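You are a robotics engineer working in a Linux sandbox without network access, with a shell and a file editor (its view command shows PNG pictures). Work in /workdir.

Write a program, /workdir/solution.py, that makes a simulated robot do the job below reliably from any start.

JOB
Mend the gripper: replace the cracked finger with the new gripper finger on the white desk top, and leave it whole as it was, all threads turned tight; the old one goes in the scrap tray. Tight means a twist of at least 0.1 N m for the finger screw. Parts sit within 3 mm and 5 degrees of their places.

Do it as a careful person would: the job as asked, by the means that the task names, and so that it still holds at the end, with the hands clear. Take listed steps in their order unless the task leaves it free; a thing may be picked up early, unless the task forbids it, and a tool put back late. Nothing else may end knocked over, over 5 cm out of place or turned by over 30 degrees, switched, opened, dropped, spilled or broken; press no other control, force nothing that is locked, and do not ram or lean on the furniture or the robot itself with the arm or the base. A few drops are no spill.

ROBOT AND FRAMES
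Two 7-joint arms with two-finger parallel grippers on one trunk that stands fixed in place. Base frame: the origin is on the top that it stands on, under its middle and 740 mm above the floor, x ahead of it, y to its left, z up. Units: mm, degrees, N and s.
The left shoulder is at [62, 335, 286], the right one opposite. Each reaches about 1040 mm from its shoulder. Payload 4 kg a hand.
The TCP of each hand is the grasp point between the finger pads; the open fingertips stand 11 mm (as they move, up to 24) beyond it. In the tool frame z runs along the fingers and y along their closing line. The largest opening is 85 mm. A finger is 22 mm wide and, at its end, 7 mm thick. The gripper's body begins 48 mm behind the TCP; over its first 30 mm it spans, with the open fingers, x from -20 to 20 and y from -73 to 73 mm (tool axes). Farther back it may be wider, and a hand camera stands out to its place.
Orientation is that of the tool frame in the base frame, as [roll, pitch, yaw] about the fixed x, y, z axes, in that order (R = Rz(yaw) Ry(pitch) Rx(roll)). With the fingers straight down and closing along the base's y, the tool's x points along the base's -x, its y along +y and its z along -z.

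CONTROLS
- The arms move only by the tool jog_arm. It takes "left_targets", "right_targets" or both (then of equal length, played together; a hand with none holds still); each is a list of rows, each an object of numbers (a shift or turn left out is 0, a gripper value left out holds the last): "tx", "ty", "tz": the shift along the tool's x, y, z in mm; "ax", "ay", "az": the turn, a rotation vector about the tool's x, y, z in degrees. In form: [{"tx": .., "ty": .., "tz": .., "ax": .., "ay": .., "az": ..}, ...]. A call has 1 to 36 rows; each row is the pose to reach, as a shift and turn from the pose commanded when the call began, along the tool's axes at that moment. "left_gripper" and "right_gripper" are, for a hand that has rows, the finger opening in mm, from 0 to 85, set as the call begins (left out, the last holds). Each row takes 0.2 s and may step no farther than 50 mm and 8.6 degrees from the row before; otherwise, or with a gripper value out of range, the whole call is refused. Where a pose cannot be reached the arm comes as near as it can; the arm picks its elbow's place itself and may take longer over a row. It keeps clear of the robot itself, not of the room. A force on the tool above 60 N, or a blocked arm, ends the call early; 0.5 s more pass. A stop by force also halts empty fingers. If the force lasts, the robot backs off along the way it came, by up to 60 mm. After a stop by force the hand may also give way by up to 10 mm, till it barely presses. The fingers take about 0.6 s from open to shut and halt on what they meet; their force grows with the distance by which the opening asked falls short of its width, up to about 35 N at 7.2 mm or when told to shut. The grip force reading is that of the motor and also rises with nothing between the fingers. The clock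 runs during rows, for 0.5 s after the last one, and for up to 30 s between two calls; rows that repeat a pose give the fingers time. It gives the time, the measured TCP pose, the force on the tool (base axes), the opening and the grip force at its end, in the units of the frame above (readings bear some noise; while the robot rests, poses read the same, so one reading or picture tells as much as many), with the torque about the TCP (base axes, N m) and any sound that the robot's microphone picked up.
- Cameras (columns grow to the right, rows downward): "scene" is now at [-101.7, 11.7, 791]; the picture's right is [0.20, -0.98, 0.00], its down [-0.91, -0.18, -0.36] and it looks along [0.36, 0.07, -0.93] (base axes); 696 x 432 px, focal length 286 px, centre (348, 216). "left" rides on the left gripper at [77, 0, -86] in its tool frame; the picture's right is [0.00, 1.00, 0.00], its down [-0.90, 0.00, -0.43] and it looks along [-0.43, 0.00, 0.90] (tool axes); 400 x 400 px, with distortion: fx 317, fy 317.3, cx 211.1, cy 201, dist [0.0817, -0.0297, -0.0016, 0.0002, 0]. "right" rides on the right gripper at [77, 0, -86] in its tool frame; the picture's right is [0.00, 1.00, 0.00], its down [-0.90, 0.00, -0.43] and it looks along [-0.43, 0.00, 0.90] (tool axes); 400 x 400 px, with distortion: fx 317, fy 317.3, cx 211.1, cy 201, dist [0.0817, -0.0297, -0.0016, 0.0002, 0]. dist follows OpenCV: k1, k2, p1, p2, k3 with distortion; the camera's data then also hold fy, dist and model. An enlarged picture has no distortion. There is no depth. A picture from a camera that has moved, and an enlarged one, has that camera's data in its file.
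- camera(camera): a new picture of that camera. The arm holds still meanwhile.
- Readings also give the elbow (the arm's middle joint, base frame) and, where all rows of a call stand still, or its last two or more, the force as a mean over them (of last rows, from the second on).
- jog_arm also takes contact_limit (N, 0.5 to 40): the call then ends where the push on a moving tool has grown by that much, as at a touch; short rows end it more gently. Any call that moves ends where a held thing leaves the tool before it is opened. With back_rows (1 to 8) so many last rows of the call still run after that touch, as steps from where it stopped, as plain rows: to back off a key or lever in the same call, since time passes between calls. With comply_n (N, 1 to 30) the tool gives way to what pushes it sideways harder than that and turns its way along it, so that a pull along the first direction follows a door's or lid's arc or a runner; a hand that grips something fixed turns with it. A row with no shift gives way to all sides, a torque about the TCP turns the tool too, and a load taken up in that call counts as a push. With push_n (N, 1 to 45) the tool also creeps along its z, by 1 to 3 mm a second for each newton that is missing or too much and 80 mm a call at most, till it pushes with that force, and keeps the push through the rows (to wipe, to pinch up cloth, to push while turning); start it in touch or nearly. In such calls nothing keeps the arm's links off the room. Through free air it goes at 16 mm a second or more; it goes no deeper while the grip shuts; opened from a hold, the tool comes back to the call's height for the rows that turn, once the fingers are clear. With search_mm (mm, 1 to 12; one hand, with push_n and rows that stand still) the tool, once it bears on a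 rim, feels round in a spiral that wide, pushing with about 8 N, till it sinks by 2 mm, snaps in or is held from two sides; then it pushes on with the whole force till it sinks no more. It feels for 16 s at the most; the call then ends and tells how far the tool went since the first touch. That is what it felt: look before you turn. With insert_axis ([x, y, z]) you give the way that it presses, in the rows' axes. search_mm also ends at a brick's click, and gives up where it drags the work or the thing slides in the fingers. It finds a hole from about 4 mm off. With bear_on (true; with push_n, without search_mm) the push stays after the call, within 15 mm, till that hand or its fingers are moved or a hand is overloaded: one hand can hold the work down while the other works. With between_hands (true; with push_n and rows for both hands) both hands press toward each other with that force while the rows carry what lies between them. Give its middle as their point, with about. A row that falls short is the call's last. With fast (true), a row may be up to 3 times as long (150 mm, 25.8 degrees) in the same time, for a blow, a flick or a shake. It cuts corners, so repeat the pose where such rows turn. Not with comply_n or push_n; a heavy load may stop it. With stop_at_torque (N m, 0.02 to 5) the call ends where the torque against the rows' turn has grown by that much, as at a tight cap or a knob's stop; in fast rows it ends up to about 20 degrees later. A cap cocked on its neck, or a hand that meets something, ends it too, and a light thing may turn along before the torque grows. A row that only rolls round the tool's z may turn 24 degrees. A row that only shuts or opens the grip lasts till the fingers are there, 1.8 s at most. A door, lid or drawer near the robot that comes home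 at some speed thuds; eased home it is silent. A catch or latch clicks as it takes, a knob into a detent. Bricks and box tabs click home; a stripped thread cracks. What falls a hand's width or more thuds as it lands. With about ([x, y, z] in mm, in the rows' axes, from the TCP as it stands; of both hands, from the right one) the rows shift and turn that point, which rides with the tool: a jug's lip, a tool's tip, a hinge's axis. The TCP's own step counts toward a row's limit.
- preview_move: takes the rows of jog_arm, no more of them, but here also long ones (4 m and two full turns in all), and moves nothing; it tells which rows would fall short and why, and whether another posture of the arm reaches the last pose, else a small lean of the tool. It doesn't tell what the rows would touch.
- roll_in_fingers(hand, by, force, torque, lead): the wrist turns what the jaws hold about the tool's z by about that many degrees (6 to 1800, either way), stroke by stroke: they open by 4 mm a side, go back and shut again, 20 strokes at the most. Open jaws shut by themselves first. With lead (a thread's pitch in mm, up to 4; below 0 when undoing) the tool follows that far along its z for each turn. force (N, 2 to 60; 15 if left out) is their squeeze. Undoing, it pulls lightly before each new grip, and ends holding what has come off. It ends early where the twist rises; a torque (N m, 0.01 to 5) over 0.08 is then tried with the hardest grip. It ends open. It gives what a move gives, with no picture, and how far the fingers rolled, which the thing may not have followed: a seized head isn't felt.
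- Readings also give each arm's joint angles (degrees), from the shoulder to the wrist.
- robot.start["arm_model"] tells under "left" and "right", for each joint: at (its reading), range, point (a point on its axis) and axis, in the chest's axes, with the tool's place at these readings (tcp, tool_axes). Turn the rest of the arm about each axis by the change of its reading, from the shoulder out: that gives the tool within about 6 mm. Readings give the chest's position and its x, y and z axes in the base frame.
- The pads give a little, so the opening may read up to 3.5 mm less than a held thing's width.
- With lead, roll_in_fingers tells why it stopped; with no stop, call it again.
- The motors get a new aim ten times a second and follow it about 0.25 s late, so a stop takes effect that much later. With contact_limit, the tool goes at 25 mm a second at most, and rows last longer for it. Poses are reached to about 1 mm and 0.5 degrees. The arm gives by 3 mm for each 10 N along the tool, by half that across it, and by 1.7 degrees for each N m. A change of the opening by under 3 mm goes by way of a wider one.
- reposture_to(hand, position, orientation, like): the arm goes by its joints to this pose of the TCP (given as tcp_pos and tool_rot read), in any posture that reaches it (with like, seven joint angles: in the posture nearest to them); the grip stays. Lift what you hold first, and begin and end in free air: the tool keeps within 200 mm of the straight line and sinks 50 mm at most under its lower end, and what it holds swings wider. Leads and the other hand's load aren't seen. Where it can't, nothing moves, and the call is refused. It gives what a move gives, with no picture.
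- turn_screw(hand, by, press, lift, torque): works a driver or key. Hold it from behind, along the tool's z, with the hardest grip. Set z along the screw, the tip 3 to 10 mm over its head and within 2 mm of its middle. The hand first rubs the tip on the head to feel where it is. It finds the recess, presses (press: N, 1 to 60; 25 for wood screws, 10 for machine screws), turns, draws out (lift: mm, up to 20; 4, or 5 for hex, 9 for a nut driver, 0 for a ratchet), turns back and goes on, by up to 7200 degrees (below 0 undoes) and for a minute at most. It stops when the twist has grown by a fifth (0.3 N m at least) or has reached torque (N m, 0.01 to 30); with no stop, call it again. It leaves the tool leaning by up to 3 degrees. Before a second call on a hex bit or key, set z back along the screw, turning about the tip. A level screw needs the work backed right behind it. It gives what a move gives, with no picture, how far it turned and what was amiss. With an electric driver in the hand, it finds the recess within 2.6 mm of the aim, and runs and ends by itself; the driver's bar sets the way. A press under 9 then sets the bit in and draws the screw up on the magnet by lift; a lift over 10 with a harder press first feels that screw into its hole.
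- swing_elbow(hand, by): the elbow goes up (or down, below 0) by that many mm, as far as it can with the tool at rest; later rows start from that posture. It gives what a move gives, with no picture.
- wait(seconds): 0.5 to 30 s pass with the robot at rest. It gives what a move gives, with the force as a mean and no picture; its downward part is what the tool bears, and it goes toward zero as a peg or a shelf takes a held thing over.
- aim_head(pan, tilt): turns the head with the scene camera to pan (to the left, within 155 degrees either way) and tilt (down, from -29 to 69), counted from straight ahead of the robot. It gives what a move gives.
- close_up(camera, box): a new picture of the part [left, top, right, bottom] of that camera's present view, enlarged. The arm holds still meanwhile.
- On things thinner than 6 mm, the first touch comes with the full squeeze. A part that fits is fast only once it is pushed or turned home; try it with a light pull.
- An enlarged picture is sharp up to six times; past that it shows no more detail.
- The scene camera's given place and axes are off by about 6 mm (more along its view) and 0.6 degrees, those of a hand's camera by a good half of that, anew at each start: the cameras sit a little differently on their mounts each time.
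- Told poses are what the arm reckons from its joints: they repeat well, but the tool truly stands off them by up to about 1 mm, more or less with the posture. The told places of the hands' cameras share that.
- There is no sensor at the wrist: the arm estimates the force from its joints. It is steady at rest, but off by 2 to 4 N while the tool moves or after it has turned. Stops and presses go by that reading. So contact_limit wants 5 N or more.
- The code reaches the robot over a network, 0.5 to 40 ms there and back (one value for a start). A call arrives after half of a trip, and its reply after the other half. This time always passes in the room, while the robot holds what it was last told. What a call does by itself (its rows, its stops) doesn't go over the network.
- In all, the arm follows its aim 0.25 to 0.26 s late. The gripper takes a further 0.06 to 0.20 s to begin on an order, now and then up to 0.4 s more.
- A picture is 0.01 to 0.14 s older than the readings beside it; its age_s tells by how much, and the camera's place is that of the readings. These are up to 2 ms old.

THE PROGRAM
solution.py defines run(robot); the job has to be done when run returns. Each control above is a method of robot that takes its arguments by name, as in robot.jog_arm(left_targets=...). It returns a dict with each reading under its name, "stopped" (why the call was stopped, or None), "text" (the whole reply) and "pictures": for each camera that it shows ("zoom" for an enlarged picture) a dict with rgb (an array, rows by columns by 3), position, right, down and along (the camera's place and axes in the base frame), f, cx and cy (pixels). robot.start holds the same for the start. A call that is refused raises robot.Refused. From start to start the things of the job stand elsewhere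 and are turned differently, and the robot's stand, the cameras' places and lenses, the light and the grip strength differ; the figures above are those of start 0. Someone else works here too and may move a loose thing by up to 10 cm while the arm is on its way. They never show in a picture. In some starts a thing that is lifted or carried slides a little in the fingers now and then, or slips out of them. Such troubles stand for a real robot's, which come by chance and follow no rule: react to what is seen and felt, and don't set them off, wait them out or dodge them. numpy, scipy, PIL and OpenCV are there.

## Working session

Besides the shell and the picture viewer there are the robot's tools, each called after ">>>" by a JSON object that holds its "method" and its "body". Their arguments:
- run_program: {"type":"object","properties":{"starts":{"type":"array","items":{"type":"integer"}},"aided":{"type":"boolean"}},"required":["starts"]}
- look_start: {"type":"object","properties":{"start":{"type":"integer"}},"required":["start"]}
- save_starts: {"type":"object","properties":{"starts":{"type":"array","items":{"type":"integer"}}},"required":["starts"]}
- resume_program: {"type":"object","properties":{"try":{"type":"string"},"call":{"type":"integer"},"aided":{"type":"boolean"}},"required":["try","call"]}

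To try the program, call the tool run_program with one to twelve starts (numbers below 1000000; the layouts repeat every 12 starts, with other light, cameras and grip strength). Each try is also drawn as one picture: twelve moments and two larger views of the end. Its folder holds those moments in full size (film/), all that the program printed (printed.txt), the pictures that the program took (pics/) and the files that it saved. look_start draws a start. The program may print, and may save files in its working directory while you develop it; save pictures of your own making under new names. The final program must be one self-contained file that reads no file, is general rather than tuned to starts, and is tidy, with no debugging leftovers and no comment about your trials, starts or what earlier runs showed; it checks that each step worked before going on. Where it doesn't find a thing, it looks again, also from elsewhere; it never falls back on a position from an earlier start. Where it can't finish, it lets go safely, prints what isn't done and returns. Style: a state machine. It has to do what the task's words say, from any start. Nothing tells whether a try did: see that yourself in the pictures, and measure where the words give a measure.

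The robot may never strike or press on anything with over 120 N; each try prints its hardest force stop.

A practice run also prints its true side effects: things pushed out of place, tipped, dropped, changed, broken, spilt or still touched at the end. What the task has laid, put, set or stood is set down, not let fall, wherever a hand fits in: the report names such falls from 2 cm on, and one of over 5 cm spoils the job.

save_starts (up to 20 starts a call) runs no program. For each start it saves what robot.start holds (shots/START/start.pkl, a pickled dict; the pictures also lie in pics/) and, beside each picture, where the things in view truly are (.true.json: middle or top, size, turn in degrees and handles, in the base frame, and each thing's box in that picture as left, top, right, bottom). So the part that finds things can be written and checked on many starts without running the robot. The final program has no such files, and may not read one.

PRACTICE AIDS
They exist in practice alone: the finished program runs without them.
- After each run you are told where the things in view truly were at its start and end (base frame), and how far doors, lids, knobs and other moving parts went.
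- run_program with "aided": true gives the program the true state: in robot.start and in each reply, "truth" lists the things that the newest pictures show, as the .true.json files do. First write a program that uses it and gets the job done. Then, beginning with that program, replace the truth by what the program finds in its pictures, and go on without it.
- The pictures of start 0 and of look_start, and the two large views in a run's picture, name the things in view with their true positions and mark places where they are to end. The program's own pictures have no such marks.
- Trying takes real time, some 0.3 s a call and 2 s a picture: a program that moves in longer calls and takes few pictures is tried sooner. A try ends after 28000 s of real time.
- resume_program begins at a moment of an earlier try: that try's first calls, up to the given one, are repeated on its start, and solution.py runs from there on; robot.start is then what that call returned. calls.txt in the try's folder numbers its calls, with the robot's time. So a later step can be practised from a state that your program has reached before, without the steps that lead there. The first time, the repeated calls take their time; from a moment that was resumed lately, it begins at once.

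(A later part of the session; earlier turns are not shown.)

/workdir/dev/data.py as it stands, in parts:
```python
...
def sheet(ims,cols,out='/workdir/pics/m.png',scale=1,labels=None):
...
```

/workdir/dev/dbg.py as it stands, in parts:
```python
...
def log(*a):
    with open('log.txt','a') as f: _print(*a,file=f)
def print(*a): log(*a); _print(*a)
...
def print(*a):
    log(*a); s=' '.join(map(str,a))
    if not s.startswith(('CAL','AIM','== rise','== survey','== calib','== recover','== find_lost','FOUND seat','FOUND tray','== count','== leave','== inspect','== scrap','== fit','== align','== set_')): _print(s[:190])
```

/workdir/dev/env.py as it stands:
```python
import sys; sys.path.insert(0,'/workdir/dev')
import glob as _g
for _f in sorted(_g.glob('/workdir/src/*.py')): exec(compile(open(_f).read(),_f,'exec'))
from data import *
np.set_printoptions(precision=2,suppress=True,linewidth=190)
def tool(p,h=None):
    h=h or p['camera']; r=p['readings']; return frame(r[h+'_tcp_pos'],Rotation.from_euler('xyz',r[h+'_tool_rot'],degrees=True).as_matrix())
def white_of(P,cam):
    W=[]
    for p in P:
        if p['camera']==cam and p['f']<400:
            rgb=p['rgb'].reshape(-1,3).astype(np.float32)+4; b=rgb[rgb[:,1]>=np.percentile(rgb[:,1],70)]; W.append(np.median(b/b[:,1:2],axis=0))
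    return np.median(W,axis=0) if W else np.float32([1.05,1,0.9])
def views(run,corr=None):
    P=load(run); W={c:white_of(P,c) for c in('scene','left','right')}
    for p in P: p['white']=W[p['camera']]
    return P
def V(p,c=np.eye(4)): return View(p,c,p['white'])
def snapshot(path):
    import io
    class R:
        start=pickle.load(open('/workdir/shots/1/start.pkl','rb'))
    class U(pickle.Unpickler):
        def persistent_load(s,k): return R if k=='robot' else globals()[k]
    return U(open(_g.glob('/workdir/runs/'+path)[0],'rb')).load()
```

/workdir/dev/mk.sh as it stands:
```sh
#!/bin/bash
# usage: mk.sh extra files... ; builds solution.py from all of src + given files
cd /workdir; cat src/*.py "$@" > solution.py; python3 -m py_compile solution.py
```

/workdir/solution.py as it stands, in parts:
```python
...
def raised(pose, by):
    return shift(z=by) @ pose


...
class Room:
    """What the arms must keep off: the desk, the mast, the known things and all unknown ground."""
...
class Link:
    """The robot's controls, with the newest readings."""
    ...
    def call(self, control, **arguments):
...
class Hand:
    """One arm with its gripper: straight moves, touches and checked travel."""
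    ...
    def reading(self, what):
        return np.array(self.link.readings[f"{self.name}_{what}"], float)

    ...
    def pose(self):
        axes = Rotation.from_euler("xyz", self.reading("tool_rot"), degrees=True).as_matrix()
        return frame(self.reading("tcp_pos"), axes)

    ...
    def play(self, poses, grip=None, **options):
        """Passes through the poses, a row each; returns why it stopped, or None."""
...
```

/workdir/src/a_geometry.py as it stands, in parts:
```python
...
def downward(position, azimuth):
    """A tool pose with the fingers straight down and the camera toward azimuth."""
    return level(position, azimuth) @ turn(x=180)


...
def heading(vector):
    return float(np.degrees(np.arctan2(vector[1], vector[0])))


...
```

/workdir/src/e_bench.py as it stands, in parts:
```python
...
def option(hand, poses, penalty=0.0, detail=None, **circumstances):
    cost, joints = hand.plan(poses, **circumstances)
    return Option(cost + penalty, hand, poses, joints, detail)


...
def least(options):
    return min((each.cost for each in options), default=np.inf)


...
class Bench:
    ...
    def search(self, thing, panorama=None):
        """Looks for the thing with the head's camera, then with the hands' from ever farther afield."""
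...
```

```bash
cd /workdir; cat dev/rec.py; cat > /tmp/c.py <<'E'
exec(open('/workdir/dev/env.py').read())
for r in ('056_start89','056_start91','056_start93','056_start95'):
    P=views(r); print(r)
    for p in P:
        if p['tag'] in('undo_screws','take_old_finger') and p['n']<400:
            t=p.get('truth') or p['readings'].get('truth',[])
            s=[(x['name'][:7],np.round(x['middle'],1).tolist(),round(x.get('turn',x.get('turn_deg',0)))) for x in t if 'middle' in x and (x['name']=='finger screw' and x['middle'][2]>78 or 'cracked' in x['name'])]
            if s and p['f']>1200: print(p['n'],p['tag'][:4],round(p['f']),s)
E
python3 /tmp/c.py 2>&1 | cut -c1-220 | head -70
```

```text
# ---- recording of pictures with the truth (development only)
import pickle
_rec=[]
_call2=Link.call
def _recorded(self,control,**k):
    o=_call2(self,control,**k)
    if control in('close_up','camera'):
        key='zoom' if control=='close_up' else k['camera']; p=dict(o['pictures'][key])
        p['png']=cv2.imencode('.png',p.pop('rgb')[...,::-1])[1].tobytes()
        p.update(tag=getattr(self,'tag',''),camera=k['camera'],control=control,truth=o.get('truth'),n=getattr(self,'n',0),
                 readings={a:b for a,b in self.readings.items() if a.startswith(('left_','right_','time'))})
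        with open('rec.pkl','ab') as f: pickle.dump(p,f)
    return o
Link.call=_recorded
056_start89
056_start91
056_start93
056_start95
```

```bash
cd /workdir; for r in 84 85 86 88 89 90 91 92 94; do echo "--- $r"; sed -n '/== tighten_screws/,$p' runs/056_start$r/log.txt | grep -E "^(STROKE|AIM)" | sed -E 's/tip.*//; s/STROKE //; s/torque \[ *[-0-9.]+ +[-0-9.]+ +/T/' | awk '/^AIM/{printf " [%s] ",$2;next}{printf "%.1f%s ",$2,($4=="True"?"*("$6")":"")}'; echo; done
```

```text
--- 84
 [1] 5.2 4.8 4.4 4.2 4.1 3.6 3.7 3.3 3.3 2.8  [0] 4.9 4.8 4.7 4.2 4.0 3.6 3.6 3.3 3.3 2.8 2.6 2.3 2.1 1.8 1.5 1.3 0.8 0.8 0.8*(23) 0.7*(11)  [1] 2.6 2.2 2.0 1.7 1.4 1.4 0.8 0.8 0.6*(9) 0.7*(5)  [0] 1.0*(6) 1.0*(-10)  [1] 1.0*(-4) 0.8*(-14) 
--- 85
 [1] 5.1 5.0 4.7 4.5 4.3 4.0 3.9 3.5 3.4 3.0  [0] 5.2 5.1 4.5 4.6 4.3 4.0 3.8 3.3 3.4 3.0 2.9 2.6 2.2 1.9 1.8 1.6 1.3 0.8 1.0*(-39) 1.1*(42)  [1] 2.7 2.6 2.5 2.1 1.8 1.5 1.3 1.0 0.7*(-16) 1.2*(-38)  [0] 0.9*(32) 1.0*(23)  [1] 0.8*(42) 1.1*(30) 
--- 86
 [1] 5.3 4.8 4.7 4.1 4.2 3.9 3.6 3.6 3.2  [0] 5.3 4.8 4.7 4.3 4.1 3.6 3.6 3.4 3.1 2.9 2.7 2.3 2.1 2.0 1.6 1.4 1.2 0.9 1.0*(25) 0.7*(9)  [1] 2.8 2.6 2.3 2.2 1.7 1.7 1.3 1.1 1.0 1.0*(20) 1.0*(16)  [0] 1.1*(1) 1.2*(-6)  [1] 1.1*(6) 1.1*(-6) 
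--- 88
 [1] 5.2 4.9 4.7 4.2 4.2 4.1 3.8 3.4 2.0  [0] 4.1 3.7 3.5 3.3 2.9 2.8 2.5 2.1 1.9 1.7 1.4 1.2 0.8 0.8 0.7 0.4 0.2 0.2 0.2*(-44) 0.2*(36)  [1] 1.7 1.5 1.2 0.9 0.6 0.5 0.3 0.2 0.2 0.2*(-48) 0.2*(31)  [0] 1.0*(26) 0.9*(9)  [1] 0.9*(24) 1.2*(15) 
--- 89
 [1] 4.9 4.7 4.4*(-49) 4.4 4.1 3.9 3.6 3.3 3.2  [0] 5.3 4.9 4.9 4.6 4.2 4.1 3.6 3.3 3.2 3.0 2.6 2.3 2.0 1.7 1.5 1.2 1.0 0.6 0.5*(-38) 0.4*(-46)  [1] 2.9 2.5 2.4 2.0 1.7 1.4 1.3 1.1 0.7 0.7*(4) 0.7*(0)  [0] 1.2*(38) 1.1*(31)  [1] 1.0*(-4) 1.1*(-11) 
--- 90
 [1] 5.9 5.3 4.9 4.7 4.5 4.2 3.9 3.5 3.5 3.3  [0] 5.2 5.1 4.9 4.6 4.3 4.1 3.8 3.5 3.3 3.0 2.8 2.5 2.2 2.0 1.9 1.4 1.1 1.0 1.0*(16) 0.9*(2)  [1] 2.9 2.8 2.4 2.1 1.9 1.7 1.7 1.2 0.9 1.2*(24) 1.1*(16)  [0] 0.7*(-11) 1.0*(-19)  [1] 0.7*(9) 0.6*(4) 
--- 91
 [1] 5.4 5.1 4.9 4.4 4.5 4.2 3.7 3.5 3.4 3.0  [0] 5.3 5.0 5.0 4.4 4.3 4.0 4.1 3.5 3.4 3.0 2.7 2.7 2.3 2.0 1.7 1.7 1.5 1.2 1.2*(30) 1.3*(22)  [1] 2.9 2.9 2.5 2.0 2.0 1.7 1.3 1.3 1.3*(18) 1.1*(11)  [0] 0.8*(15) 0.8*(7)  [1] 1.0*(2) 0.7*(-5) 
--- 92
 [1] 5.2 4.9 4.7 4.4 4.1 3.8 3.7 3.5 3.1  [0] 5.2 4.8 4.6 4.3 4.0 3.8 3.7 3.3 3.2 2.8 2.7 2.2 2.3 1.9 1.8 1.5 1.2 0.9 0.9*(8) 0.9*(1)  [1] 2.9 2.7 2.5 2.2 1.8 1.5 1.6 1.1 0.8 0.6*(14) 1.0*(6)  [0] 1.0*(-6) 1.1*(-12)  [1] 0.8*(1) 1.0*(-5) 
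--- 94
 [1] 5.0 4.9 4.8 4.3 4.1 3.6 3.7 3.3 2.9  [0] 5.1 5.0 4.6 4.4 4.1 3.9 3.6 3.1 3.3 2.8 2.6 2.1 2.3 2.0 1.8 1.3 1.1 0.9 0.6 0.7*(38) 0.8*(28)  [1] 2.6 2.5 2.1 2.0 1.5 1.4 1.2 1.0 0.6 0.6*(23) 0.9*(18)  [0] 1.4*(21) 1.3*(13)  [1] 1.1*(10) 1.2*(4) 
```

```bash
cd /workdir; for r in runs/05[56]_*; do echo -n "${r#runs/} "; sed -n '1,/== take_old_finger/p' $r/log.txt | grep -E "^(STROKE|AIM)" | sed -E 's/tip.*//; s/STROKE //; s/torque \[ *[-0-9.]+ +[-0-9.]+ +/T/' | awk '/^AIM/{printf " [%s] ",$2;next}$2>3.6{printf "%.1f%s ",$2,($4=="True"?"*("$6")":"")}'; echo; done; cat > /tmp/c.py <<'E'
exec(open('/workdir/dev/env.py').read())
P=views('056_start93')
for p in P:
    if p['tag'] in('undo_screws','take_old_finger') and p['n']<300: print(p['n'],p['tag'],round(p['f']),[x for x in p['truth'] or [] if 'screw' in x['name'] and 'driver' not in x['name']][:1])
E
python3 /tmp/c.py | cut -c1-260
```

```text
055_start75  [0] 3.7 3.8 4.2 4.4 4.6 4.9 5.2 5.5 5.6 5.3 5.5 5.4  [1] 3.8 3.8 4.2 4.3 4.7 5.0 5.3 5.3 5.5 5.5 5.4 5.4 
055_start78  [0]  [0] 3.8 4.2 4.3 4.6 4.7 5.1 5.3 5.5 5.4 5.4 5.5  [1] 3.7 4.1 4.2 4.6 4.7 4.9 5.1 5.5 5.2*(-31) 5.3 5.5 
055_start79  [0] 3.7 3.9 4.0 4.2 4.5 4.7 4.7 4.7 4.6  [1] 3.8 3.9 4.5 4.5 4.2 4.4 4.5 
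055_start80  [0] 3.8 4.1 4.3 4.5 4.8 5.2 5.0 4.9 4.9  [1] 3.9 4.1 4.2 4.4 4.7 5.0 5.1 4.9 4.8 
055_start81  [0] 3.7 3.9 4.2 4.5 4.8 4.8 5.1 5.2 5.1 5.4 5.2  [1] 3.8 4.0 4.0 4.5 4.7 4.9 5.1 5.2 5.4 5.3*(10) 5.5*(15) 5.5*(26) 
055_start82  [0] 3.7 3.8 4.0 4.4 4.7 4.7 5.3 5.2 5.5 5.5 5.5 5.5  [1] 3.7 4.0 4.0 4.3 4.6 4.8 5.0 5.4 5.4 5.4 5.7 5.7 5.5 
056_start84  [0] 3.6 3.7 4.2 4.4 4.7 4.8 5.1 5.5 5.4 5.4 5.6 5.6  [1] 3.7 4.0 4.0 4.5 4.7 5.0 5.3 5.2 5.4 5.4 5.3 
056_start85  [0] 3.8 4.1 4.3 4.4 4.9 5.1 5.2 5.1 5.1 5.3  [1] 3.7 3.8 4.2 4.4 4.8 4.9 5.3 5.4 5.4 5.2 5.4 
056_start86  [0] 4.0 4.0 4.3 4.5 4.5 5.1 5.3 5.6*(49) 5.6 5.4 5.4  [1] 3.6 3.8 4.3 4.5 4.7 4.8 5.2 5.4 5.2 5.2 5.3 
056_start87 
056_start88  [0] 3.9 4.0 4.3 4.5 4.9 5.0 5.3 5.2 5.1 5.2  [1] 3.7 4.1 4.3 4.4 4.6 5.0 5.1 5.0 5.2 5.3 5.4 5.4 5.2 
056_start89  [0] 3.8 4.0*(38) 4.6 4.6*(40) 4.9 5.0 5.0*(-28) 5.1*(4) 5.2 5.4*(45) 5.4*(19) 5.3 5.4*(-26)  [1] 3.8*(-24) 4.0 4.2*(10) 4.2*(41) 4.6 4.7 4.9*(23) 5.0*(47) 5.3 5.3 5.4 5.4*(-44) 5.5*(-39) 
056_start90  [0] 3.9 4.0 4.3 4.6 4.9 4.7 5.3 5.3 5.2 5.2 5.3  [1] 3.7 4.1 4.2 4.6 4.7 4.9 5.1 5.3 5.2 5.2 5.1 
056_start91  [0] 3.6 3.9 4.0 4.4 4.7 4.9 5.0 5.3 5.4*(40) 5.5 5.3 5.2  [1] 3.7 4.2 4.4 4.6 4.6 5.1 5.2 5.3 5.4*(26) 5.5*(35) 5.5*(-46) 5.3*(-40) 
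056_start92  [0] 3.6 3.9 4.1 4.4 4.3 4.3 4.3  [1] 3.8 3.9 4.2 4.2 4.4 4.2 4.6 4.3 
056_start93  [0] 3.8 4.2 4.2*(4) 4.1 4.4 4.7 5.1 5.2 5.2 5.3 5.3 5.2  [1] 3.8 4.1 4.5 4.5 4.9 5.0 5.3 5.2 5.3*(44) 5.2 
056_start94  [0] 3.7 3.9 4.1 4.5 4.7 5.1 5.1 5.1 5.2 5.0  [1] 3.8 4.0 4.1 4.4 4.6 4.9 5.1 5.0 5.2*(-45) 5.1*(-38) 
056_start95  [0] 3.8 4.1 4.5 4.6 4.9*(21) 5.6*(-22) 4.8 5.0*(49) 5.2  [1] 3.7 3.8 4.1 4.4 4.5 4.8*(5) 5.0 5.0*(-22) 4.9 5.2 5.6 5.5 5.2 5.3 
66 undo_screws 1814 [{'name': 'screw holder', 'centre': [91.0, 98.0, 7.0], 'size': [80.0, 44.0, 13.0], 'yaw': -104.0, 'tilt': 0, 'foot_top_z': [0.0, 13.0]}]
68 undo_screws 1814 [{'name': 'screw holder', 'centre': [91.0, 98.0, 7.0], 'size': [80.0, 44.0, 13.0], 'yaw': -104.0, 'tilt': 0, 'foot_top_z': [0.0, 13.0]}]
69 undo_screws 1018 [{'name': 'screw holder', 'centre': [91.0, 98.0, 7.0], 'size': [80.0, 44.0, 13.0], 'yaw': -104.0, 'tilt': 0, 'foot_top_z': [0.0, 13.0]}]
77 undo_screws 1912 [{'name': 'finger screw', 'centre': [190.0, -67.0, 77.0], 'size': [11.0, 11.0, 17.0], 'yaw': -90.0, 'tilt': 0, 'foot_top_z': [69.0, 86.0]}]
150 undo_screws 1895 [{'name': 'finger screw', 'centre': [190.0, -67.0, 77.0], 'size': [11.0, 11.0, 17.0], 'yaw': -90.0, 'tilt': 0, 'foot_top_z': [69.0, 86.0]}]
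223 take_old_finger 326 [{'name': 'finger screw', 'centre': [190.0, 27.0, 77.0], 'size': [11.0, 11.0, 17.0], 'yaw': -90.0, 'tilt': 0, 'foot_top_z': [69.0, 86.0]}]
225 take_old_finger 705 [{'name': 'finger screw', 'centre': [190.0, -89.0, 82.0], 'size': [11.0, 11.0, 17.0], 'yaw': 60.0, 'tilt': 0, 'foot_top_z': [73.0, 90.0]}]
240 undo_screws 1814 [{'name': 'screw holder', 'centre': [91.0, 98.0, 7.0], 'size': [80.0, 44.0, 13.0], 'yaw': -104.0, 'tilt': 0, 'foot_top_z': [0.0, 13.0]}]
242 undo_screws 1814 [{'name': 'screw holder', 'centre': [91.0, 98.0, 7.0], 'size': [80.0, 44.0, 13.0], 'yaw': -104.0, 'tilt': 0, 'foot_top_z': [0.0, 13.0]}]
243 undo_screws 1018 [{'name': 'screw holder', 'centre': [91.0, 98.0, 7.0], 'size': [80.0, 44.0, 13.0], 'yaw': -104.0, 'tilt': 0, 'foot_top_z': [0.0, 13.0]}]
251 undo_screws 1895 [{'name': 'finger screw', 'centre': [190.0, -67.0, 82.0], 'size': [11.0, 11.0, 17.0], 'yaw': 48.0, 'tilt': 0, 'foot_top_z': [73.0, 90.0]}]
273 undo_screws 1840 [{'name': 'screw holder', 'centre': [91.0, 98.0, 7.0], 'size': [80.0, 44.0, 13.0], 'yaw': -104.0, 'tilt': 0, 'foot_top_z': [0.0, 13.0]}]
275 undo_screws 1840 [{'name': 'screw holder', 'centre': [91.0, 98.0, 7.0], 'size': [80.0, 44.0, 13.0], 'yaw': -104.0, 'tilt': 0, 'foot_top_z': [0.0, 13.0]}]
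277 undo_screws 1840 [{'name': 'screw holder', 'centre': [91.0, 98.0, 7.0], 'size': [80.0, 44.0, 13.0], 'yaw': -104.0, 'tilt': 0, 'foot_top_z': [0.0, 13.0]}]
279 undo_screws 1840 [{'name': 'screw holder', 'centre': [91.0, 98.0, 7.0], 'size': [80.0, 44.0, 13.0], 'yaw': -104.0, 'tilt': 0, 'foot_top_z': [0.0, 13.0]}]
281 undo_screws 1840 [{'name': 'screw holder', 'centre': [91.0, 98.0, 7.0], 'size': [80.0, 44.0, 13.0], 'yaw': -104.0, 'tilt': 0, 'foot_top_z': [0.0, 13.0]}]
283 undo_screws 1840 [{'name': 'screw holder', 'centre': [91.0, 98.0, 7.0], 'size': [80.0, 44.0, 13.0], 'yaw': -104.0, 'tilt': 0, 'foot_top_z': [0.0, 13.0]}]
284 undo_screws 1018 [{'name': 'screw holder', 'centre': [91.0, 98.0, 7.0], 'size': [80.0, 44.0, 13.0], 'yaw': -104.0, 'tilt': 0, 'foot_top_z': [0.0, 13.0]}]
```

```bash
cd /workdir; cat > /tmp/exp.py <<'E'
def run(robot):
    L=Link(robot); room=Room(); hs=[Hand(n,L,room) for n in('left','right')]; hs[0].other,hs[1].other=hs[1],hs[0]
    h=[h for h in hs if 20<h.opening<24][0]
    def show(tag):
        r=L.call('camera',camera=h.name)
        print(tag,h.pose[:3,3],'F',h.reading('wrist_force'),'T',h.reading('wrist_torque'),[(t['name'][:8],t['centre'],t['yaw'],t['tilt']) for t in r['truth'] if t['name']=='finger screw' and t['centre'][2]>79 or 'crack' in t['name']])
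    a=h.aim; show('0')
    for z in (2,3,4,5,6,7,8,9,10,12,14):
        r=h.play([raised(a,z)]*3); show(z)
        if abs(h.reading('wrist_force')[2])>30: break
E
dev/mk.sh dev/dbg.py /tmp/exp.py; sed -i 's/_print(s\[:190\])/_print(s[:260])/' solution.py
```

```text
(no output)
```

>>> {"method": "resume_program", "body": {"try": "056_start93", "call": 228, "aided": true}}

```text
start 93: the program ran to its end; ended at 512 s after 23 calls; force stops 0; side effects: gr cracked is still touched; gr driver is still touched; picture: runs/057_start93/film.png
truly, at the start (base frame, mm): gripper finger middle [98.0, 194.0, 35.0], turned 15.0 degrees; gripper finger middle [190.0, 29.0, 109.0], turned 90.0 degrees; cracked finger middle [190.0, -69.0, 109.0], turned -90.0 degrees; scrap tray top [243.0, 173.0, 4.0], turned -105.0 degrees; leaflet middle [460.0, -114.0, 133.0], turned -98.0 degrees; tape measure middle [760.0, 440.0, 33.0], turned 115.0 degrees; cross screwdriver middle [210.0, -186.0, 15.0], turned -13.0 degrees; scrap tray middle [243.0, 173.0, 14.0], turned -105.0 degrees; safety goggles middle [530.0, -460.0, 37.0], turned -105.0 degrees; leaflet middle [841.0, -20.0, 133.0], turned 90.0 degrees
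truly, at the end (base frame, mm): gripper finger middle [98.0, 194.0, 35.0], turned 15.0 degrees; gripper finger middle [190.0, 29.0, 109.0], turned 90.0 degrees; finger screw middle [190.0, 27.0, 77.0], turned -90.0 degrees; finger screw middle [190.0, 49.0, 77.0], turned -90.0 degrees; cracked finger middle [190.0, -69.0, 123.0], turned -90.0 degrees; scrap tray top [243.0, 173.0, 4.0], turned -105.0 degrees; cross screwdriver middle [222.0, 428.0, 186.0], turned 133.0 degrees; screw holder middle [91.0, 98.0, 7.0], turned -104.0 degrees; scrap tray middle [243.0, 173.0, 14.0], turned -105.0 degrees; leaflet middle [460.0, -114.0, 133.0], turned -98.0 degrees
0 [190.9 -45.  149.2] F [ 0.2 -1.2 -0.8] T [ 0.17  0.06 -0.2 ] [('cracked ', [190.0, -69.0, 109.0], -90.0, 1)]
2 [190.7 -44.9 151.1] F [ 0.3 -1.  -2. ] T [ 0.13  0.07 -0.29] [('cracked ', [190.0, -69.0, 111.0], -90.0, 1)]
3 [190.7 -45.  152. ] F [-0.3 -0.5 -2. ] T [ 0.06  0.01 -0.31] [('cracked ', [190.0, -69.0, 112.0], -90.0, 1)]
4 [190.9 -45.1 153. ] F [-0.3 -0.6 -2.2] T [ 0.05  0.03 -0.29] [('cracked ', [190.0, -69.0, 113.0], -90.0, 1)]
5 [191.  -45.1 153.5] F [-0.3 -0.3 -2.7] T [ 0.06  0.02 -0.24] [('cracked ', [190.0, -69.0, 113.0], -90.0, 1)]
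6 [191.  -45.2 153.7] F [-0.2 -0.1 -4.4] T [ 0.08 -0.02 -0.24] [('cracked ', [190.0, -69.0, 113.0], -90.0, 1)]
7 [190.6 -44.1 155.8] F [-0.1 -0.7 -2. ] T [ 0.1   0.04 -0.19] [('cracked ', [190.0, -68.0, 116.0], -90.0, 1)]
8 [190.5 -44.7 156.8] F [-0.2 -0.2 -2.7] T [ 0.    0.07 -0.25] [('cracked ', [190.0, -69.0, 117.0], -90.0, 1)]
9 [190.5 -44.8 157.8] F [-0.7 -0.3 -3. ] T [-0.01  0.02 -0.24] [('cracked ', [190.0, -69.0, 118.0], -90.0, 1)]
10 [190.8 -44.6 158.5] F [-0.8 -0.2 -3.1] T [-0.04 -0.04 -0.18] [('cracked ', [190.0, -69.0, 118.0], -90.0, 1)]
12 [190.6 -44.6 160.9] F [-1.1 -0.5 -2.3] T [ 0.02 -0.11 -0.16] [('cracked ', [190.0, -69.0, 121.0], -90.0, 1)]
14 [190.6 -44.4 162.6] F [-0.6 -0.8 -1.9] T [ 0.1  -0.03 -0.19] [('cracked ', [190.0, -69.0, 123.0], -90.0, 1)]
```

```bash
cd /workdir; cat > /tmp/c.py <<'E'
exec(open('/workdir/dev/env.py').read())
ims=[];lab=[]
for r,ns in (('056_start93',(273,281,284,309,317,343)),('056_start95',(274,280,311,384,421,506)),('056_start89',(283,290,320,326,357,359))):
    P=[p for p in views(r) if p['tag']=='undo_screws']
    for n in ns:
        p=min(P,key=lambda p:abs(p['n']-n)); ims.append(p['rgb']); lab.append('%s %d'%(r[-2:],p['n']))
sheet(ims,6,scale=0.55,labels=lab)
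E
python3 /tmp/c.py
```

```text
(no output)
```

View /workdir/pics/m.png

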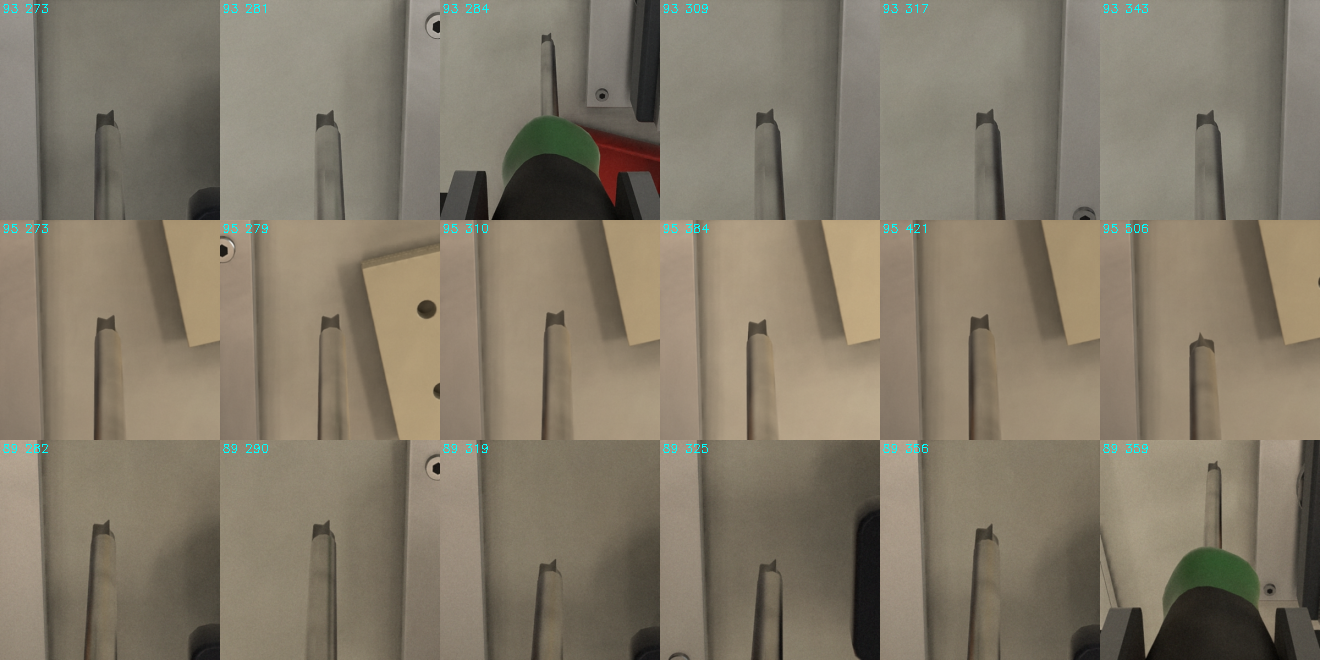

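```bash
cd /workdir; cat > /tmp/h.py <<'E'
import glob,re
for f in sorted(glob.glob('runs/05[356]_*/log.txt')):
    L=open(f).read().split('\n'); out=[]
    for i,l in enumerate(L):
        if l.startswith('== pass_driver call'):
            j=next(k for k in range(i+1,len(L)) if L[k].startswith('=='))
            seg=[re.search(r'(\d+) (\w+) t [\d.]+ (\w) .* op ([\d.]+) ([\d.]+)',x) for x in L[i:j+3]]
            seg=[m.groups() for m in seg if m]
            k=next((k for k,s in enumerate(seg) if k>3 and s[1]=='jog_a' and 25<float(s[3])<45 and float(s[4])>8),None)
            t=next((x for x in L[j:] if x.startswith('TIP')),'')
            nxt=next((s for s in seg[k+1:] if s[2]==seg[k][2]),None) if k else None
            if k: out.append('%s>%s>%s'%(seg[k][3],nxt and nxt[3],(re.search(r'op ([\d.]+)',t) or [0,'?'])[1]))
    print(f.split('/')[1],*out)
E
python3 /tmp/h.py; grep -n "" runs/056_start95/log.txt | sed -n '/pick_driver call 244/,/undo_screws call 304/p' | cut -c1-150 | grep -v -E "CAND|close_up"
```

```text
053_start74 28.8>28.8>?
053_start75
053_start76 28.7>28.7>? 28.7>28.7>?
053_start77 33.2>32.8>? 28.8>28.8>?
053_start78 33.2>32.8>?
053_start79 33.2>33.2>?
053_start80 32.8>32.8>?
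053_start81 28.8>28.8>?
053_start82 28.8>None>?
053_start83 33.3>None>?
055_start75 28.9>28.9>28.9 29.2>29.2>29.2
055_start78 29.2>29.2>28.7
055_start79 29.6>29.6>29.6 29.2>28.7>28.7
055_start80 28.9>28.9>28.9
055_start81 28.8>28.8>28.8
055_start82 28.8>None>28.8
056_start84 28.9>None>28.9
056_start85 29.1>29.1>28.8
056_start86 28.9>28.9>28.9
056_start87
056_start88 28.8>28.8>28.8 29.5>None>29.5
056_start89 28.8>28.8>28.8 32.8>32.8>32.8 32.8>32.8>32.4
056_start90 29.3>29.3>29.3
056_start91 29.7>29.7>28.8 28.8>28.8>28.8
056_start92 29.5>29.5>29.2
056_start93 28.8>28.8>28.8 34.3>34.1>34.1 34.1>34.1>34.1 34.1>33.7>33.7 34.1>34.1>33.7 34.1>33.7>33.7 34.1>33.7>33.7 33.7>33.7>33.7 33.7>None>?
056_start94 28.9>None>28.9
056_start95 28.9>28.9>28.9 37.4>37.4>35.9 37.4>None>34.4 37.7>None>34.8 37.7>None>37.7 37.7>None>32.9 37.7>None>29.2 29.2>29.2>29.2
389:== pick_driver call 244 t 526 cpu 15
390:  245 repos t 532.2 r [224.7, -425.1, 429.9] [-179.9, -0.2, -29.8] F [-0.5, -0.6, -1.1] op 20.0 0.1 q [-29, -17, 1, 98, 0, 99, 0] like [-30, -17, 
391:  246 repos t 536.5 l [174.8, -235.9, 158.0] [-179.9, -0.2, -74.2] F [0.1, 0.3, -0.5] op 40.0 0.0 q [77, 43, -2, 70, 2, 66, -5] like [78, 43, 0, 7
392:  247 jog_a t 537.4 l [175.8, -235.7, 157.8] [-179.9, -0.2, -74.2] F [0.1, 1.0, -0.7] op 45.9 0.1 q [77, 43, -2, 70, 2, 66, -5]   
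395:  249 jog_a t 538.4 l [173.9, -232.9, 98.0] [-179.9, 0.0, -73.7] F [0.7, 1.9, 0.4] op 45.9 0.0 q [77, 47, -2, 75, 2, 58, -6]   
398:  251 jog_a t 539.1 l [174.5, -233.0, 60.6] [-180.0, -0.2, -73.2] F [-0.4, 0.6, -0.2] op 45.9 0.0 q [78, 50, -1, 77, 1, 53, -6]   
399:  252 jog_a t 541.3 l [174.1, -232.3, 27.5] [-180.0, -0.1, -73.2] F [0.1, 0.4, 1.0] op 45.9 0.1 q [78, 53, -1, 78, 1, 49, -6]   
400:  253 jog_a t 542.9 l [174.0, -232.3, 27.7] [-180.0, -0.1, -73.2] F [0.3, 0.0, 1.0] op 27.8 27.6 q [78, 53, -1, 78, 1, 49, -6]   
401:GOT screwdriver left DRIVER_GRASPS[0] op 27.8 at [ 147.9 -146.6   17.7] yaw -73.3 tilt 3 stopover False
402:  254 jog_a t 544.0 l [174.2, -232.7, 43.6] [-180.0, -0.1, -73.2] F [0.6, -0.1, -2.6] op 27.8 28.7 q [78, 51, -1, 77, 1, 51, -6]   
403:  255 jog_a t 545.1 l [174.0, -232.2, 107.8] [-180.0, -0.1, -73.2] F [0.7, 0.7, -2.0] op 27.8 27.9 q [78, 46, -1, 75, 1, 59, -6]   
404:== pass_driver call 255 t 545 cpu 16
405:MEET 4.626600754343949 0.48601002763300666 [183.6   28.41 261.23] [-0.45  0.78 -0.42]
406:  256 repos t 547.2 r [300.3, -330.0, 430.4] [-179.9, 0.1, 0.2] F [-1.0, -1.0, 0.0] op 20.0 0.1 q [0, -10, 0, 92, 0, 97, 1] like [0, -10, 0, 93, 0
407:  257 repos t 549.9 l [177.8, -167.8, 146.0] [-169.4, 0.3, -116.2] F [0.4, -1.9, -1.4] op 27.8 27.9 q [82, 33, 1, 94, 11, 48, 27] like [82, 33, 0,
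408:  258 repos t 552.8 l [179.6, -102.4, 184.5] [-165.4, 10.2, -156.4] F [-1.7, -3.8, -3.0] op 27.8 27.9 q [100, 20, 22, 111, 9, 39, 70] like [103, 2
409:  259 repos t 557.5 l [183.9, 28.2, 261.8] [180.0, 22.1, 120.2] F [-3.8, -10.7, -2.6] op 27.8 28.4 q [110, -11, 32, 129, 19, 41, 150] like [114, -
410:  260 jog_a t 558.6 r [300.0, -330.4, 430.3] [-179.8, 0.0, 0.1] F [1.3, -0.2, -0.6] op 55.9 0.1 q [0, -10, 0, 93, 0, 97, 1]   
411:  261 repos t 562.3 r [245.8, -80.0, 303.1] [-115.3, 0.1, 30.0] F [-0.5, -0.5, 2.4] op 55.9 0.1 q [-1, 19, -3, 124, -52, 85, 57] like [1, 19, 0, 1
412:  262 jog_a t 563.0 r [232.8, -56.3, 290.3] [-114.8, 0.0, 30.1] F [0.2, 0.3, 0.9] op 55.9 0.2 q [2, 20, -4, 127, -56, 81, 59]   
413:  263 jog_a t 567.0 r [210.1, -17.6, 269.2] [-114.8, -0.1, 30.1] F [-0.9, -1.0, 1.1] op 55.9 0.0 q [9, 22, -6, 131, -63, 74, 62]   
414:PRESS short 0.28
415:  264 jog_a t 570.5 r [202.6, -4.4, 262.1] [-114.8, -0.2, 29.9] F [0.9, 0.1, -1.9] op 55.9 0.2 q [11, 22, -7, 132, -66, 71, 63]  STOP stopped in r
416:  265 jog_a t 572.1 r [202.5, -4.5, 262.5] [-115.2, 0.0, 29.9] F [-0.2, 1.1, -1.0] op 37.4 25.4 q [11, 22, -7, 132, -66, 71, 62]   
417:  266 jog_a t 573.2 l [182.7, 31.6, 259.5] [-180.0, 21.7, 120.3] F [-4.5, -11.0, -1.2] op 46.2 0.1 q [110, -12, 32, 129, 19, 42, 150]   
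418:  267 jog_a t 574.1 l [169.6, 54.7, 324.5] [180.0, 21.8, 120.3] F [-3.4, -10.4, -2.7] op 46.2 0.0 q [109, -20, 23, 122, 20, 58, 146]   
419:== undo_screws call 267 t 574 cpu 17
420:  268 repos t 582.4 l [300.2, 329.5, 429.9] [-180.0, 0.0, -0.3] F [1.0, 2.2, -0.8] op 46.2 0.0 q [0, -10, 0, 93, 0, 97, 0] like [0, -10, 0, 93, 0,
421:  269 repos t 585.2 r [157.4, 37.0, 290.3] [-142.7, 5.4, 71.4] F [0.9, -0.4, -2.5] op 37.4 24.9 q [48, 21, -2, 96, -32, 84, 29] like [49, 21, 0, 9
422:  270 repos t 587.5 r [109.7, 78.1, 400.5] [-179.9, -0.2, 90.0] F [1.2, 0.1, -3.4] op 37.4 24.6 q [79, 13, -5, 74, 1, 92, 6] like [83, 13, 0, 74, 
423:  271 repos t 589.0 r [110.3, 77.6, 320.0] [-179.8, -0.2, 89.9] F [0.4, 0.4, -2.8] op 37.4 25.3 q [81, 14, -2, 88, 0, 78, 7] like [83, 14, 0, 87, 
424:  272 jog_a t 590.7 r [199.2, 77.8, 319.5] [-179.9, -0.1, 89.9] F [1.2, 0.2, -2.8] op 37.4 24.9 q [71, 17, 0, 84, 0, 79, 19]   
426:  274 jog_a t 593.0 r [21.3, 123.1, 320.4] [179.9, -0.1, 90.2] F [2.6, 0.1, -2.5] op 35.9 26.0 q [91, 20, -5, 79, 2, 81, -6]   
428:  276 jog_a t 595.3 r [200.0, 32.8, 319.6] [179.9, 0.0, 90.2] F [1.6, -0.3, -2.3] op 35.9 26.5 q [69, 11, 0, 92, 0, 77, 22]   
430:  278 jog_a t 596.4 r [199.8, 123.7, 320.1] [179.9, -0.1, 90.3] F [1.3, 0.0, -4.0] op 35.9 26.1 q [74, 23, 2, 75, -1, 82, 18]   
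432:  280 jog_a t 598.7 r [20.7, 167.9, 320.6] [179.9, 0.0, 90.2] F [1.2, 0.4, -3.2] op 35.9 26.0 q [92, 26, -3, 70, 2, 84, -5]   
434:  282 jog_a t 600.6 r [200.5, -12.0, 319.8] [179.9, 0.0, 90.2] F [1.6, 0.6, -2.5] op 35.9 25.7 q [70, 6, 4, 98, 0, 76, 25]   
437:TIP [  0.   0. 156.] collar 1.94 op 35.9 azimuth 90 ok False pads [2.8 0.  0. ]
438:== regrip_driver call 284 t 601 cpu 17
439:MEET 4.614625845267813 0.39966401117008954 [185.16  25.71 255.09] [-0.37  0.67 -0.64]
440:  285 repos t 603.3 r [163.4, -29.0, 348.2] [-151.8, -2.1, 65.4] F [1.3, -0.4, -2.6] op 35.9 25.9 q [47, 3, 3, 102, -27, 84, 27] like [45, 3, 0, 1
441:  286 repos t 606.3 r [201.7, -9.6, 267.5] [-130.1, -0.5, 29.2] F [0.3, 1.2, -1.8] op 35.9 25.8 q [23, 10, -1, 129, -58, 64, 43] like [24, 10, 0, 
442:  287 jog_a t 607.1 l [300.2, 329.4, 429.8] [-180.0, 0.1, -0.3] F [0.9, 2.1, -0.3] op 46.2 0.1 q [0, -10, 0, 93, 0, 97, 0]   
443:  288 repos t 613.3 l [202.5, 121.1, 346.6] [-168.2, 15.6, -176.8] F [-1.1, -5.2, -1.3] op 46.2 0.0 q [68, -21, 0, 118, 12, 67, 107] like [69, -21
444:  289 repos t 616.2 l [170.0, 51.7, 318.2] [179.8, 25.2, 120.0] F [-3.7, -10.3, -1.9] op 46.2 0.0 q [95, -19, 13, 125, 18, 52, 150] like [97, -19,
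445:  290 jog_a t 616.9 l [176.6, 40.7, 291.4] [179.9, 25.2, 120.2] F [-4.3, -9.3, -1.9] op 46.2 0.1 q [95, -16, 15, 128, 18, 45, 150]   
446:  291 jog_a t 620.2 l [185.2, 25.7, 254.9] [179.9, 25.2, 120.2] F [1.3, -0.6, -1.0] op 46.2 0.1 q [94, -10, 18, 132, 18, 35, 152]   
447:PRESS short -0.18
448:  292 jog_a t 621.8 l [184.4, 25.6, 255.1] [-180.0, 25.2, 120.1] F [-1.3, -2.1, 0.4] op 27.8 27.8 q [94, -10, 18, 132, 18, 35, 152]   
449:  293 jog_a t 622.9 r [201.7, -9.4, 267.6] [-130.2, -0.6, 29.0] F [1.1, 1.2, -0.7] op 55.9 0.0 q [23, 9, -1, 129, -58, 64, 43]   
450:  294 jog_a t 623.9 r [235.4, -70.6, 325.4] [-130.3, -0.7, 28.8] F [1.3, 2.0, -0.5] op 55.9 0.0 q [15, 4, 5, 120, -48, 80, 39]   
451:== pass_driver call 294 t 624 cpu 18
452:MEET 4.614625845267813 0.23535140682926917 [185.16  25.71 255.09] [-0.38  0.66 -0.64]
453:  295 repos t 627.2 r [377.6, -291.1, 429.9] [-179.9, 0.0, 7.0] F [1.2, -0.5, -1.9] op 55.9 0.1 q [14, 1, 8, 83, 0, 96, 0] like [7, 1, 0, 83, 0, 9
454:  296 repos t 629.0 l [184.9, 26.0, 255.2] [179.9, 25.2, 120.1] F [-0.1, -2.7, -0.1] op 27.8 28.3 q [110, -12, 31, 132, 24, 37, 145] like [113, -1
455:  297 jog_a t 629.7 r [377.5, -291.0, 429.8] [-179.9, 0.0, 7.0] F [1.9, -0.4, -0.9] op 55.9 0.1 q [14, 1, 8, 83, 0, 96, 0]   
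456:  298 repos t 632.9 r [239.1, -67.5, 325.3] [-130.3, 0.0, 30.0] F [0.7, 0.3, -2.1] op 55.9 0.0 q [13, 6, 3, 119, -47, 81, 38] like [11, 6, 0, 119,
457:  299 jog_a t 633.6 r [227.1, -48.0, 306.5] [-130.3, 0.1, 30.1] F [1.8, 0.7, 1.5] op 55.9 0.0 q [16, 7, 1, 122, -50, 76, 39]   
458:  300 jog_a t 637.6 r [208.2, -14.2, 274.8] [-129.9, -0.1, 30.1] F [-0.2, 0.9, -2.1] op 55.9 0.1 q [20, 10, -3, 126, -56, 66, 42]   
459:PRESS short 0.07
460:  301 jog_a t 640.9 r [202.8, -3.7, 263.8] [-129.9, -0.1, 30.1] F [0.2, -1.3, -0.3] op 55.9 0.0 q [21, 11, -4, 128, -58, 64, 43]  STOP stopped in 
461:  302 jog_a t 642.0 r [202.6, -3.9, 263.9] [-129.9, -0.1, 30.1] F [0.6, -1.9, 0.0] op 37.4 25.3 q [21, 11, -4, 128, -58, 64, 43]   
462:  303 jog_a t 643.1 l [184.3, 28.5, 252.6] [179.8, 24.9, 120.2] F [0.3, -1.0, -0.1] op 46.2 0.0 q [110, -12, 30, 132, 24, 36, 145]   
463:  304 jog_a t 644.0 l [169.3, 54.3, 317.0] [179.9, 25.1, 120.2] F [0.1, 0.0, 0.3] op 46.2 0.0 q [109, -21, 21, 125, 24, 54, 142]   
464:== undo_screws call 304 t 644 cpu 19
```

```bash
cd /workdir; for r in runs/05[56]_*; do echo -n "${r#runs/} "; sed -n '1,/== take_old_finger/p' $r/log.txt | grep -E "^(STROKE|AIM|TIP)" | sed -E 's/tip.*//; s/STROKE //; s/\[ */[/' | awk '/^TIP/{printf " L%s",$4;next}/^AIM/{if(n)printf "..%s %s %s n%d",a,b,c,n; printf " | ";n=0;next}{n++; if(n<=2)printf "%.1f ",$2; a=b;b=c;c=$2}END{printf "..%s %s %s n%d",a,b,c,n}'; echo -n "  tight:"; sed -n '/== tighten_screws/,$p' $r/log.txt | grep -E "^(STROKE.*True|TIP)" | sed -E 's/\[ */[/' | awk '/^TIP/{printf " L%s",$4;next}{printf " %.1f",$3}'; echo; done; grep -n "" runs/056_start92/log.txt | sed -n '/== undo_screws/,/^[0-9]*:AIM/p' | cut -c1-170 | tail -16
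```

```text
055_start75  L156.18] | 1.4 1.6 ..5.29 5.49 5.39 n22 | 1.3 1.4 ..5.49 5.39 5.39 n22  tight: L156.35] 0.9 0.8 0.7 0.8 L155.98] 1.1 1.0 1.0 0.8
055_start78  L155.79] | 0.9 1.0  L155.61]..1.40 1.70 1.70 n5 | 2.4 2.5 ..5.39 5.39 5.49 n17 | 1.1 1.4 ..5.19 5.29 5.49 n22  tight: L155.62] 4.3 1.0 0.7 2.9 1.0 0.9 L155.48] 0.9 1.1 0.9 1.1
055_start79  L157.14] | 1.1 1.5  L156.57]..4.71 4.71 4.61 n21 | 1.1 1.3 ..4.20 4.40 4.50 n22  tight: L156.2 0.3 0.4 0.3 0.2 L155.5 1.0 1.0 0.7 0.9
055_start80  L155.8 | 0.9 0.9 ..5.00 4.90 4.90 n22 | 0.5 1.0 ..5.10 4.90 4.80 n22  tight: L155.4 1.0 1.0 0.8 0.7 L155.1 1.2 1.1 1.2 1.2
055_start81  L155.59] | 1.0 1.4 ..5.10 5.40 5.20 n22 | 0.8 1.4 ..5.30 5.50 5.50 n23  tight: L155.54] L155.48] 0.8 0.8 0.9 0.9 L155.31] 1.1 1.1 1.2 1.0
055_start82  L155.38] | 1.2 1.5 ..5.49 5.50 5.50 n22 | 1.2 1.4 ..5.70 5.70 5.50 n23  tight: L155.37] 1.1 1.1 0.9 1.1 L155.46] 0.9 0.8 0.9 0.9
056_start84  L157.19] | 1.1 1.4 ..5.42 5.63 5.63 n22 | 1.0 1.2 ..5.42 5.41 5.31 n22  tight: L157.11] 0.8 0.7 0.6 0.7 L156.8 1.0 1.0 1.0 0.8
056_start85  L155.08] | 0.9 1.3 ..5.10 5.10 5.30 n22 | 0.8 1.2 ..5.40 5.20 5.40 n22  tight: L154.96] 1.0 1.1 0.7 1.2 L154.98] 0.9 1.0 0.8 1.1
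056_start86  L155.6 | 1.5 1.5 ..5.60 5.40 5.40 n21 | 1.4 1.5 ..5.21 5.20 5.30 n21  tight: L155.51] 1.0 0.7 1.0 1.0 L155.32] 1.1 1.2 1.1 1.1
056_start87 ..   n0  tight:
056_start88  L155.6 | 1.1 1.3 ..5.19 5.09 5.20 n22 | 0.8 1.1 ..5.40 5.40 5.19 n24  tight: L156.71] 0.2 0.2 0.2 0.2 L155.3 1.0 0.9 0.9 1.2
056_start89  L155.6 | 1.1 1.6 ..5.40 5.30 5.40 n24 | 1.1 1.2 ..5.40 5.40 5.50 n25  tight: L156.15] 4.4 0.5 0.4 L155.69] 0.7 0.7 L155.41] 1.2 1.1 1.0 1.1
056_start90  L155.6 | 1.1 1.3 ..5.20 5.20 5.30 n23 | 0.7 1.0 ..5.20 5.20 5.10 n24  tight: L155.3 1.0 0.9 1.2 1.1 L155.6 0.7 1.0 0.7 0.6
056_start91  L155.59] | 1.0 1.5 ..5.51 5.30 5.21 n22 | 1.0 1.3 ..5.50 5.50 5.30 n23  tight: L155.3 1.2 1.3 1.3 1.1 L155.69] 0.8 0.8 1.0 0.7
056_start92  L156.99] | 1.1 1.3 ..4.30 4.30 4.31 n22 | 0.2 0.2 ..4.21 4.60 4.30 n23  tight: L156.09] 0.9 0.9 0.6 1.0 L155.99] 1.0 1.1 0.8 1.0
056_start93  L156.7 | 0.9 1.4 ..5.30 5.30 5.20 n23 | 0.9 1.3 ..5.20 5.30 5.20 n22  tight:
056_start94  L155.75] | 0.9 1.2 ..5.11 5.20 5.00 n22 | 0.6 0.8 ..5.00 5.21 5.10 n22  tight: L155.6 0.7 0.8 0.6 0.9 L155.09] 1.4 1.3 1.1 1.2
056_start95  L155.38] | 1.2 1.4 ..4.80 5.00 5.20 n20 | 1.1 1.5 ..5.50 5.20 5.30 n24  tight:
102:  65 close_up left t None
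103:  66 jog_a t 132.0 l [365.4, 132.5, 319.6] [-179.9, 0.0, 50.0] F [-2.0, -0.3, -3.3] op 29.5 39.5 q [31, 8, -2, 95, 0, 77, -83]   
104:  67 close_up left t None
105:  68 close_up left t None
106:  69 jog_a t 133.0 l [403.6, 178.0, 319.6] [-179.2, -0.1, 50.6] F [-0.6, -0.1, -1.8] op 29.2 39.7 q [25, 10, 1, 93, 0, 78, -74]   
107:  70 jog_a t 133.9 l [402.4, 177.4, 252.0] [-179.2, -0.2, 50.5] F [-0.8, 0.1, -1.8] op 29.2 39.7 q [25, 13, 1, 102, 0, 65, -75]   
108:  71 jog_a t 136.5 l [403.5, 177.3, 239.0] [-179.2, -0.2, 50.5] F [-0.9, -0.5, -0.6] op 29.2 39.5 q [25, 14, 1, 104, 0, 63, -74]  STOP stopped in row 11 (left hand): 
109:  72 jog_a t 137.2 l [403.5, 177.2, 239.0] [-179.2, -0.2, 50.5] F [-0.7, 0.2, 3.8] op 29.2 39.7 q [25, 14, 1, 104, 0, 63, -74]   
110:PRESS short 2.50
111:  73 jog_a t 137.9 l [402.1, 177.4, 268.6] [-179.3, -0.2, 50.5] F [-0.2, -2.1, -1.2] op 29.2 39.6 q [25, 12, 1, 100, 0, 68, -75]   
112:TIP [ -0.35   1.91 156.99] collar 0.54 op 29.2 azimuth 50 ok True pads [0.9 0.  0. ]
113:  74 jog_a t 138.6 l [403.1, 177.3, 271.0] [-179.2, -0.2, 50.5] F [0.7, -0.7, -1.1] op 29.2 39.9 q [25, 12, 1, 100, 0, 69, -74]   
114:  75 jog_a t 139.4 l [409.0, 188.2, 273.9] [-179.3, -0.6, 50.2] F [2.0, -0.5, -0.5] op 29.2 39.8 q [24, 12, 2, 100, 0, 69, -73]   
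115:  76 close_up left t None
116:CIRC [[0.37, -0.39]] [0.66]
117:AIM 0 [ 0.37 -0.39  0.  ]
```

```bash
cd /workdir; grep -E "CAND|repos" runs/056_start87/log.txt | cut -c1-200; cat > /tmp/c.py <<'E'
exec(open('/workdir/dev/env.py').read())
import glob
for f in sorted(glob.glob('/workdir/runs/05[356]_*/snap_*_calibrate.pkl')):
    r=f.split('/')[-2]; k=int(r.split('start')[1])%12
    if k not in (2,3,7) or int(f.split('snap_')[1][:4])>20: continue
    J=snapshot(f.split('runs/')[1]); b=J.bench; seat=b.places['seat']; print(r,k,seat[:3,3],heading(seat[:3,0]))
    for hand in b.hands:
        row=[]
        for azimuth, heights in zip((-100, -50, 0, 50, 100), itertools.cycle([(100, 130), (176, 140)])):
            options = [option(hand, [seat @ downward((9, 0, height), azimuth + aside)], rank + abs(aside) / 15, opening=85) for rank, height in enumerate(heights) for aside in (0, -15, 15)]
            row.append(least(options))
        print('   ',hand.name,np.round(row,1))
E
python3 /tmp/c.py
```

```text
  3 repos t 10.6 r [377.5, -290.6, 430.0] [-179.9, 0.0, 7.0] F [1.6, -0.3, -2.4] op 85.1 0.1 q [16, 1, 10, 83, 0, 96, 0] like [7, 1, 0, 83, 0, 96, 0]  
  4 repos t 18.1 l [377.6, 291.1, 429.9] [179.9, -0.2, -6.9] F [2.4, -4.9, -2.3] op 85.1 0.0 q [15, 1, 9, 83, 0, 96, 0] like [7, 1, 0, 83, 0, 96, 0]  
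CAND seat [(0.97, '[ 181.  -275.3   74. ] yaw -91.9 tilt 0'), (0.44, '[335.9 -84.5  74. ] yaw 41.9 tilt 0'), (0.39, '[ 365.6 -206.6   74. ] yaw 157.7 tilt 0')]
CAND tray [(0.99, '[206.9  21.4   0. ] yaw 61.7 tilt 0')]
CAND new finger [(0.96, '[ 303.7 -163.4    0. ] yaw -143.6 tilt 0'), (0.76, '[ 510.4 -360.9    0. ] yaw -74.6 tilt 0'), (0.75, '[ 496.2 -269.2    0. ] yaw -79.1 tilt 0')]
CAND screwdriver [(0.0, '[ -76.2 -418.3   17.8] yaw -0.8 tilt 3')]
CAND screwdriver []
CAND screwdriver [(1.0, '[  15.5 -401.4   17.7] yaw -26.4 tilt 3'), (0.7, '[ 109.5 -437.7   18.1] yaw 163.2 tilt 3')]
053_start74 2 [ 187.37 -266.05   74.  ] -91.22346880468827
    left [3.5 inf 0.4 0.5 1.1]
    right [3.8 2.3 2.9 0.8 2.6]
053_start79 7 [ 130.98 -121.25   74.  ] -91.01231166833882
    left [1. 0. 0. 0. 1.]
    right [1.5 0.5 1.4 0.2 1.4]
055_start75 3 [ 187.03 -268.87   74.  ] -91.17519144456018
    left [3.7 inf 0.6 0.5 1.1]
    right [3.9 2.3 3.1 0.9 2.7]
055_start79 7 [ 129.88 -120.75   74.  ] -91.2263889849266
    left [1. 0. 0. 0. 1.]
    right [1.5 0.5 1.4 0.2 1.4]
056_start86 2 [ 179.93 -253.15   74.  ] -92.08592740525238
    left [3.5 inf 1.1 1.  1.1]
    right [3.5 3.5 2.8 1.4 2.6]
056_start87 3 [ 180.96 -275.26   74.  ] -91.8574876434327
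    left [inf inf 1.8 1.2 1.5]
    right [inf 2.8 inf 1.6 inf]
056_start91 7 [ 139.08 -111.31   74.  ] -91.85444222453336
    left [1. 0. 0. 0. 1.]
    right [1.4 0.5 1.2 0.1 1.3]
```

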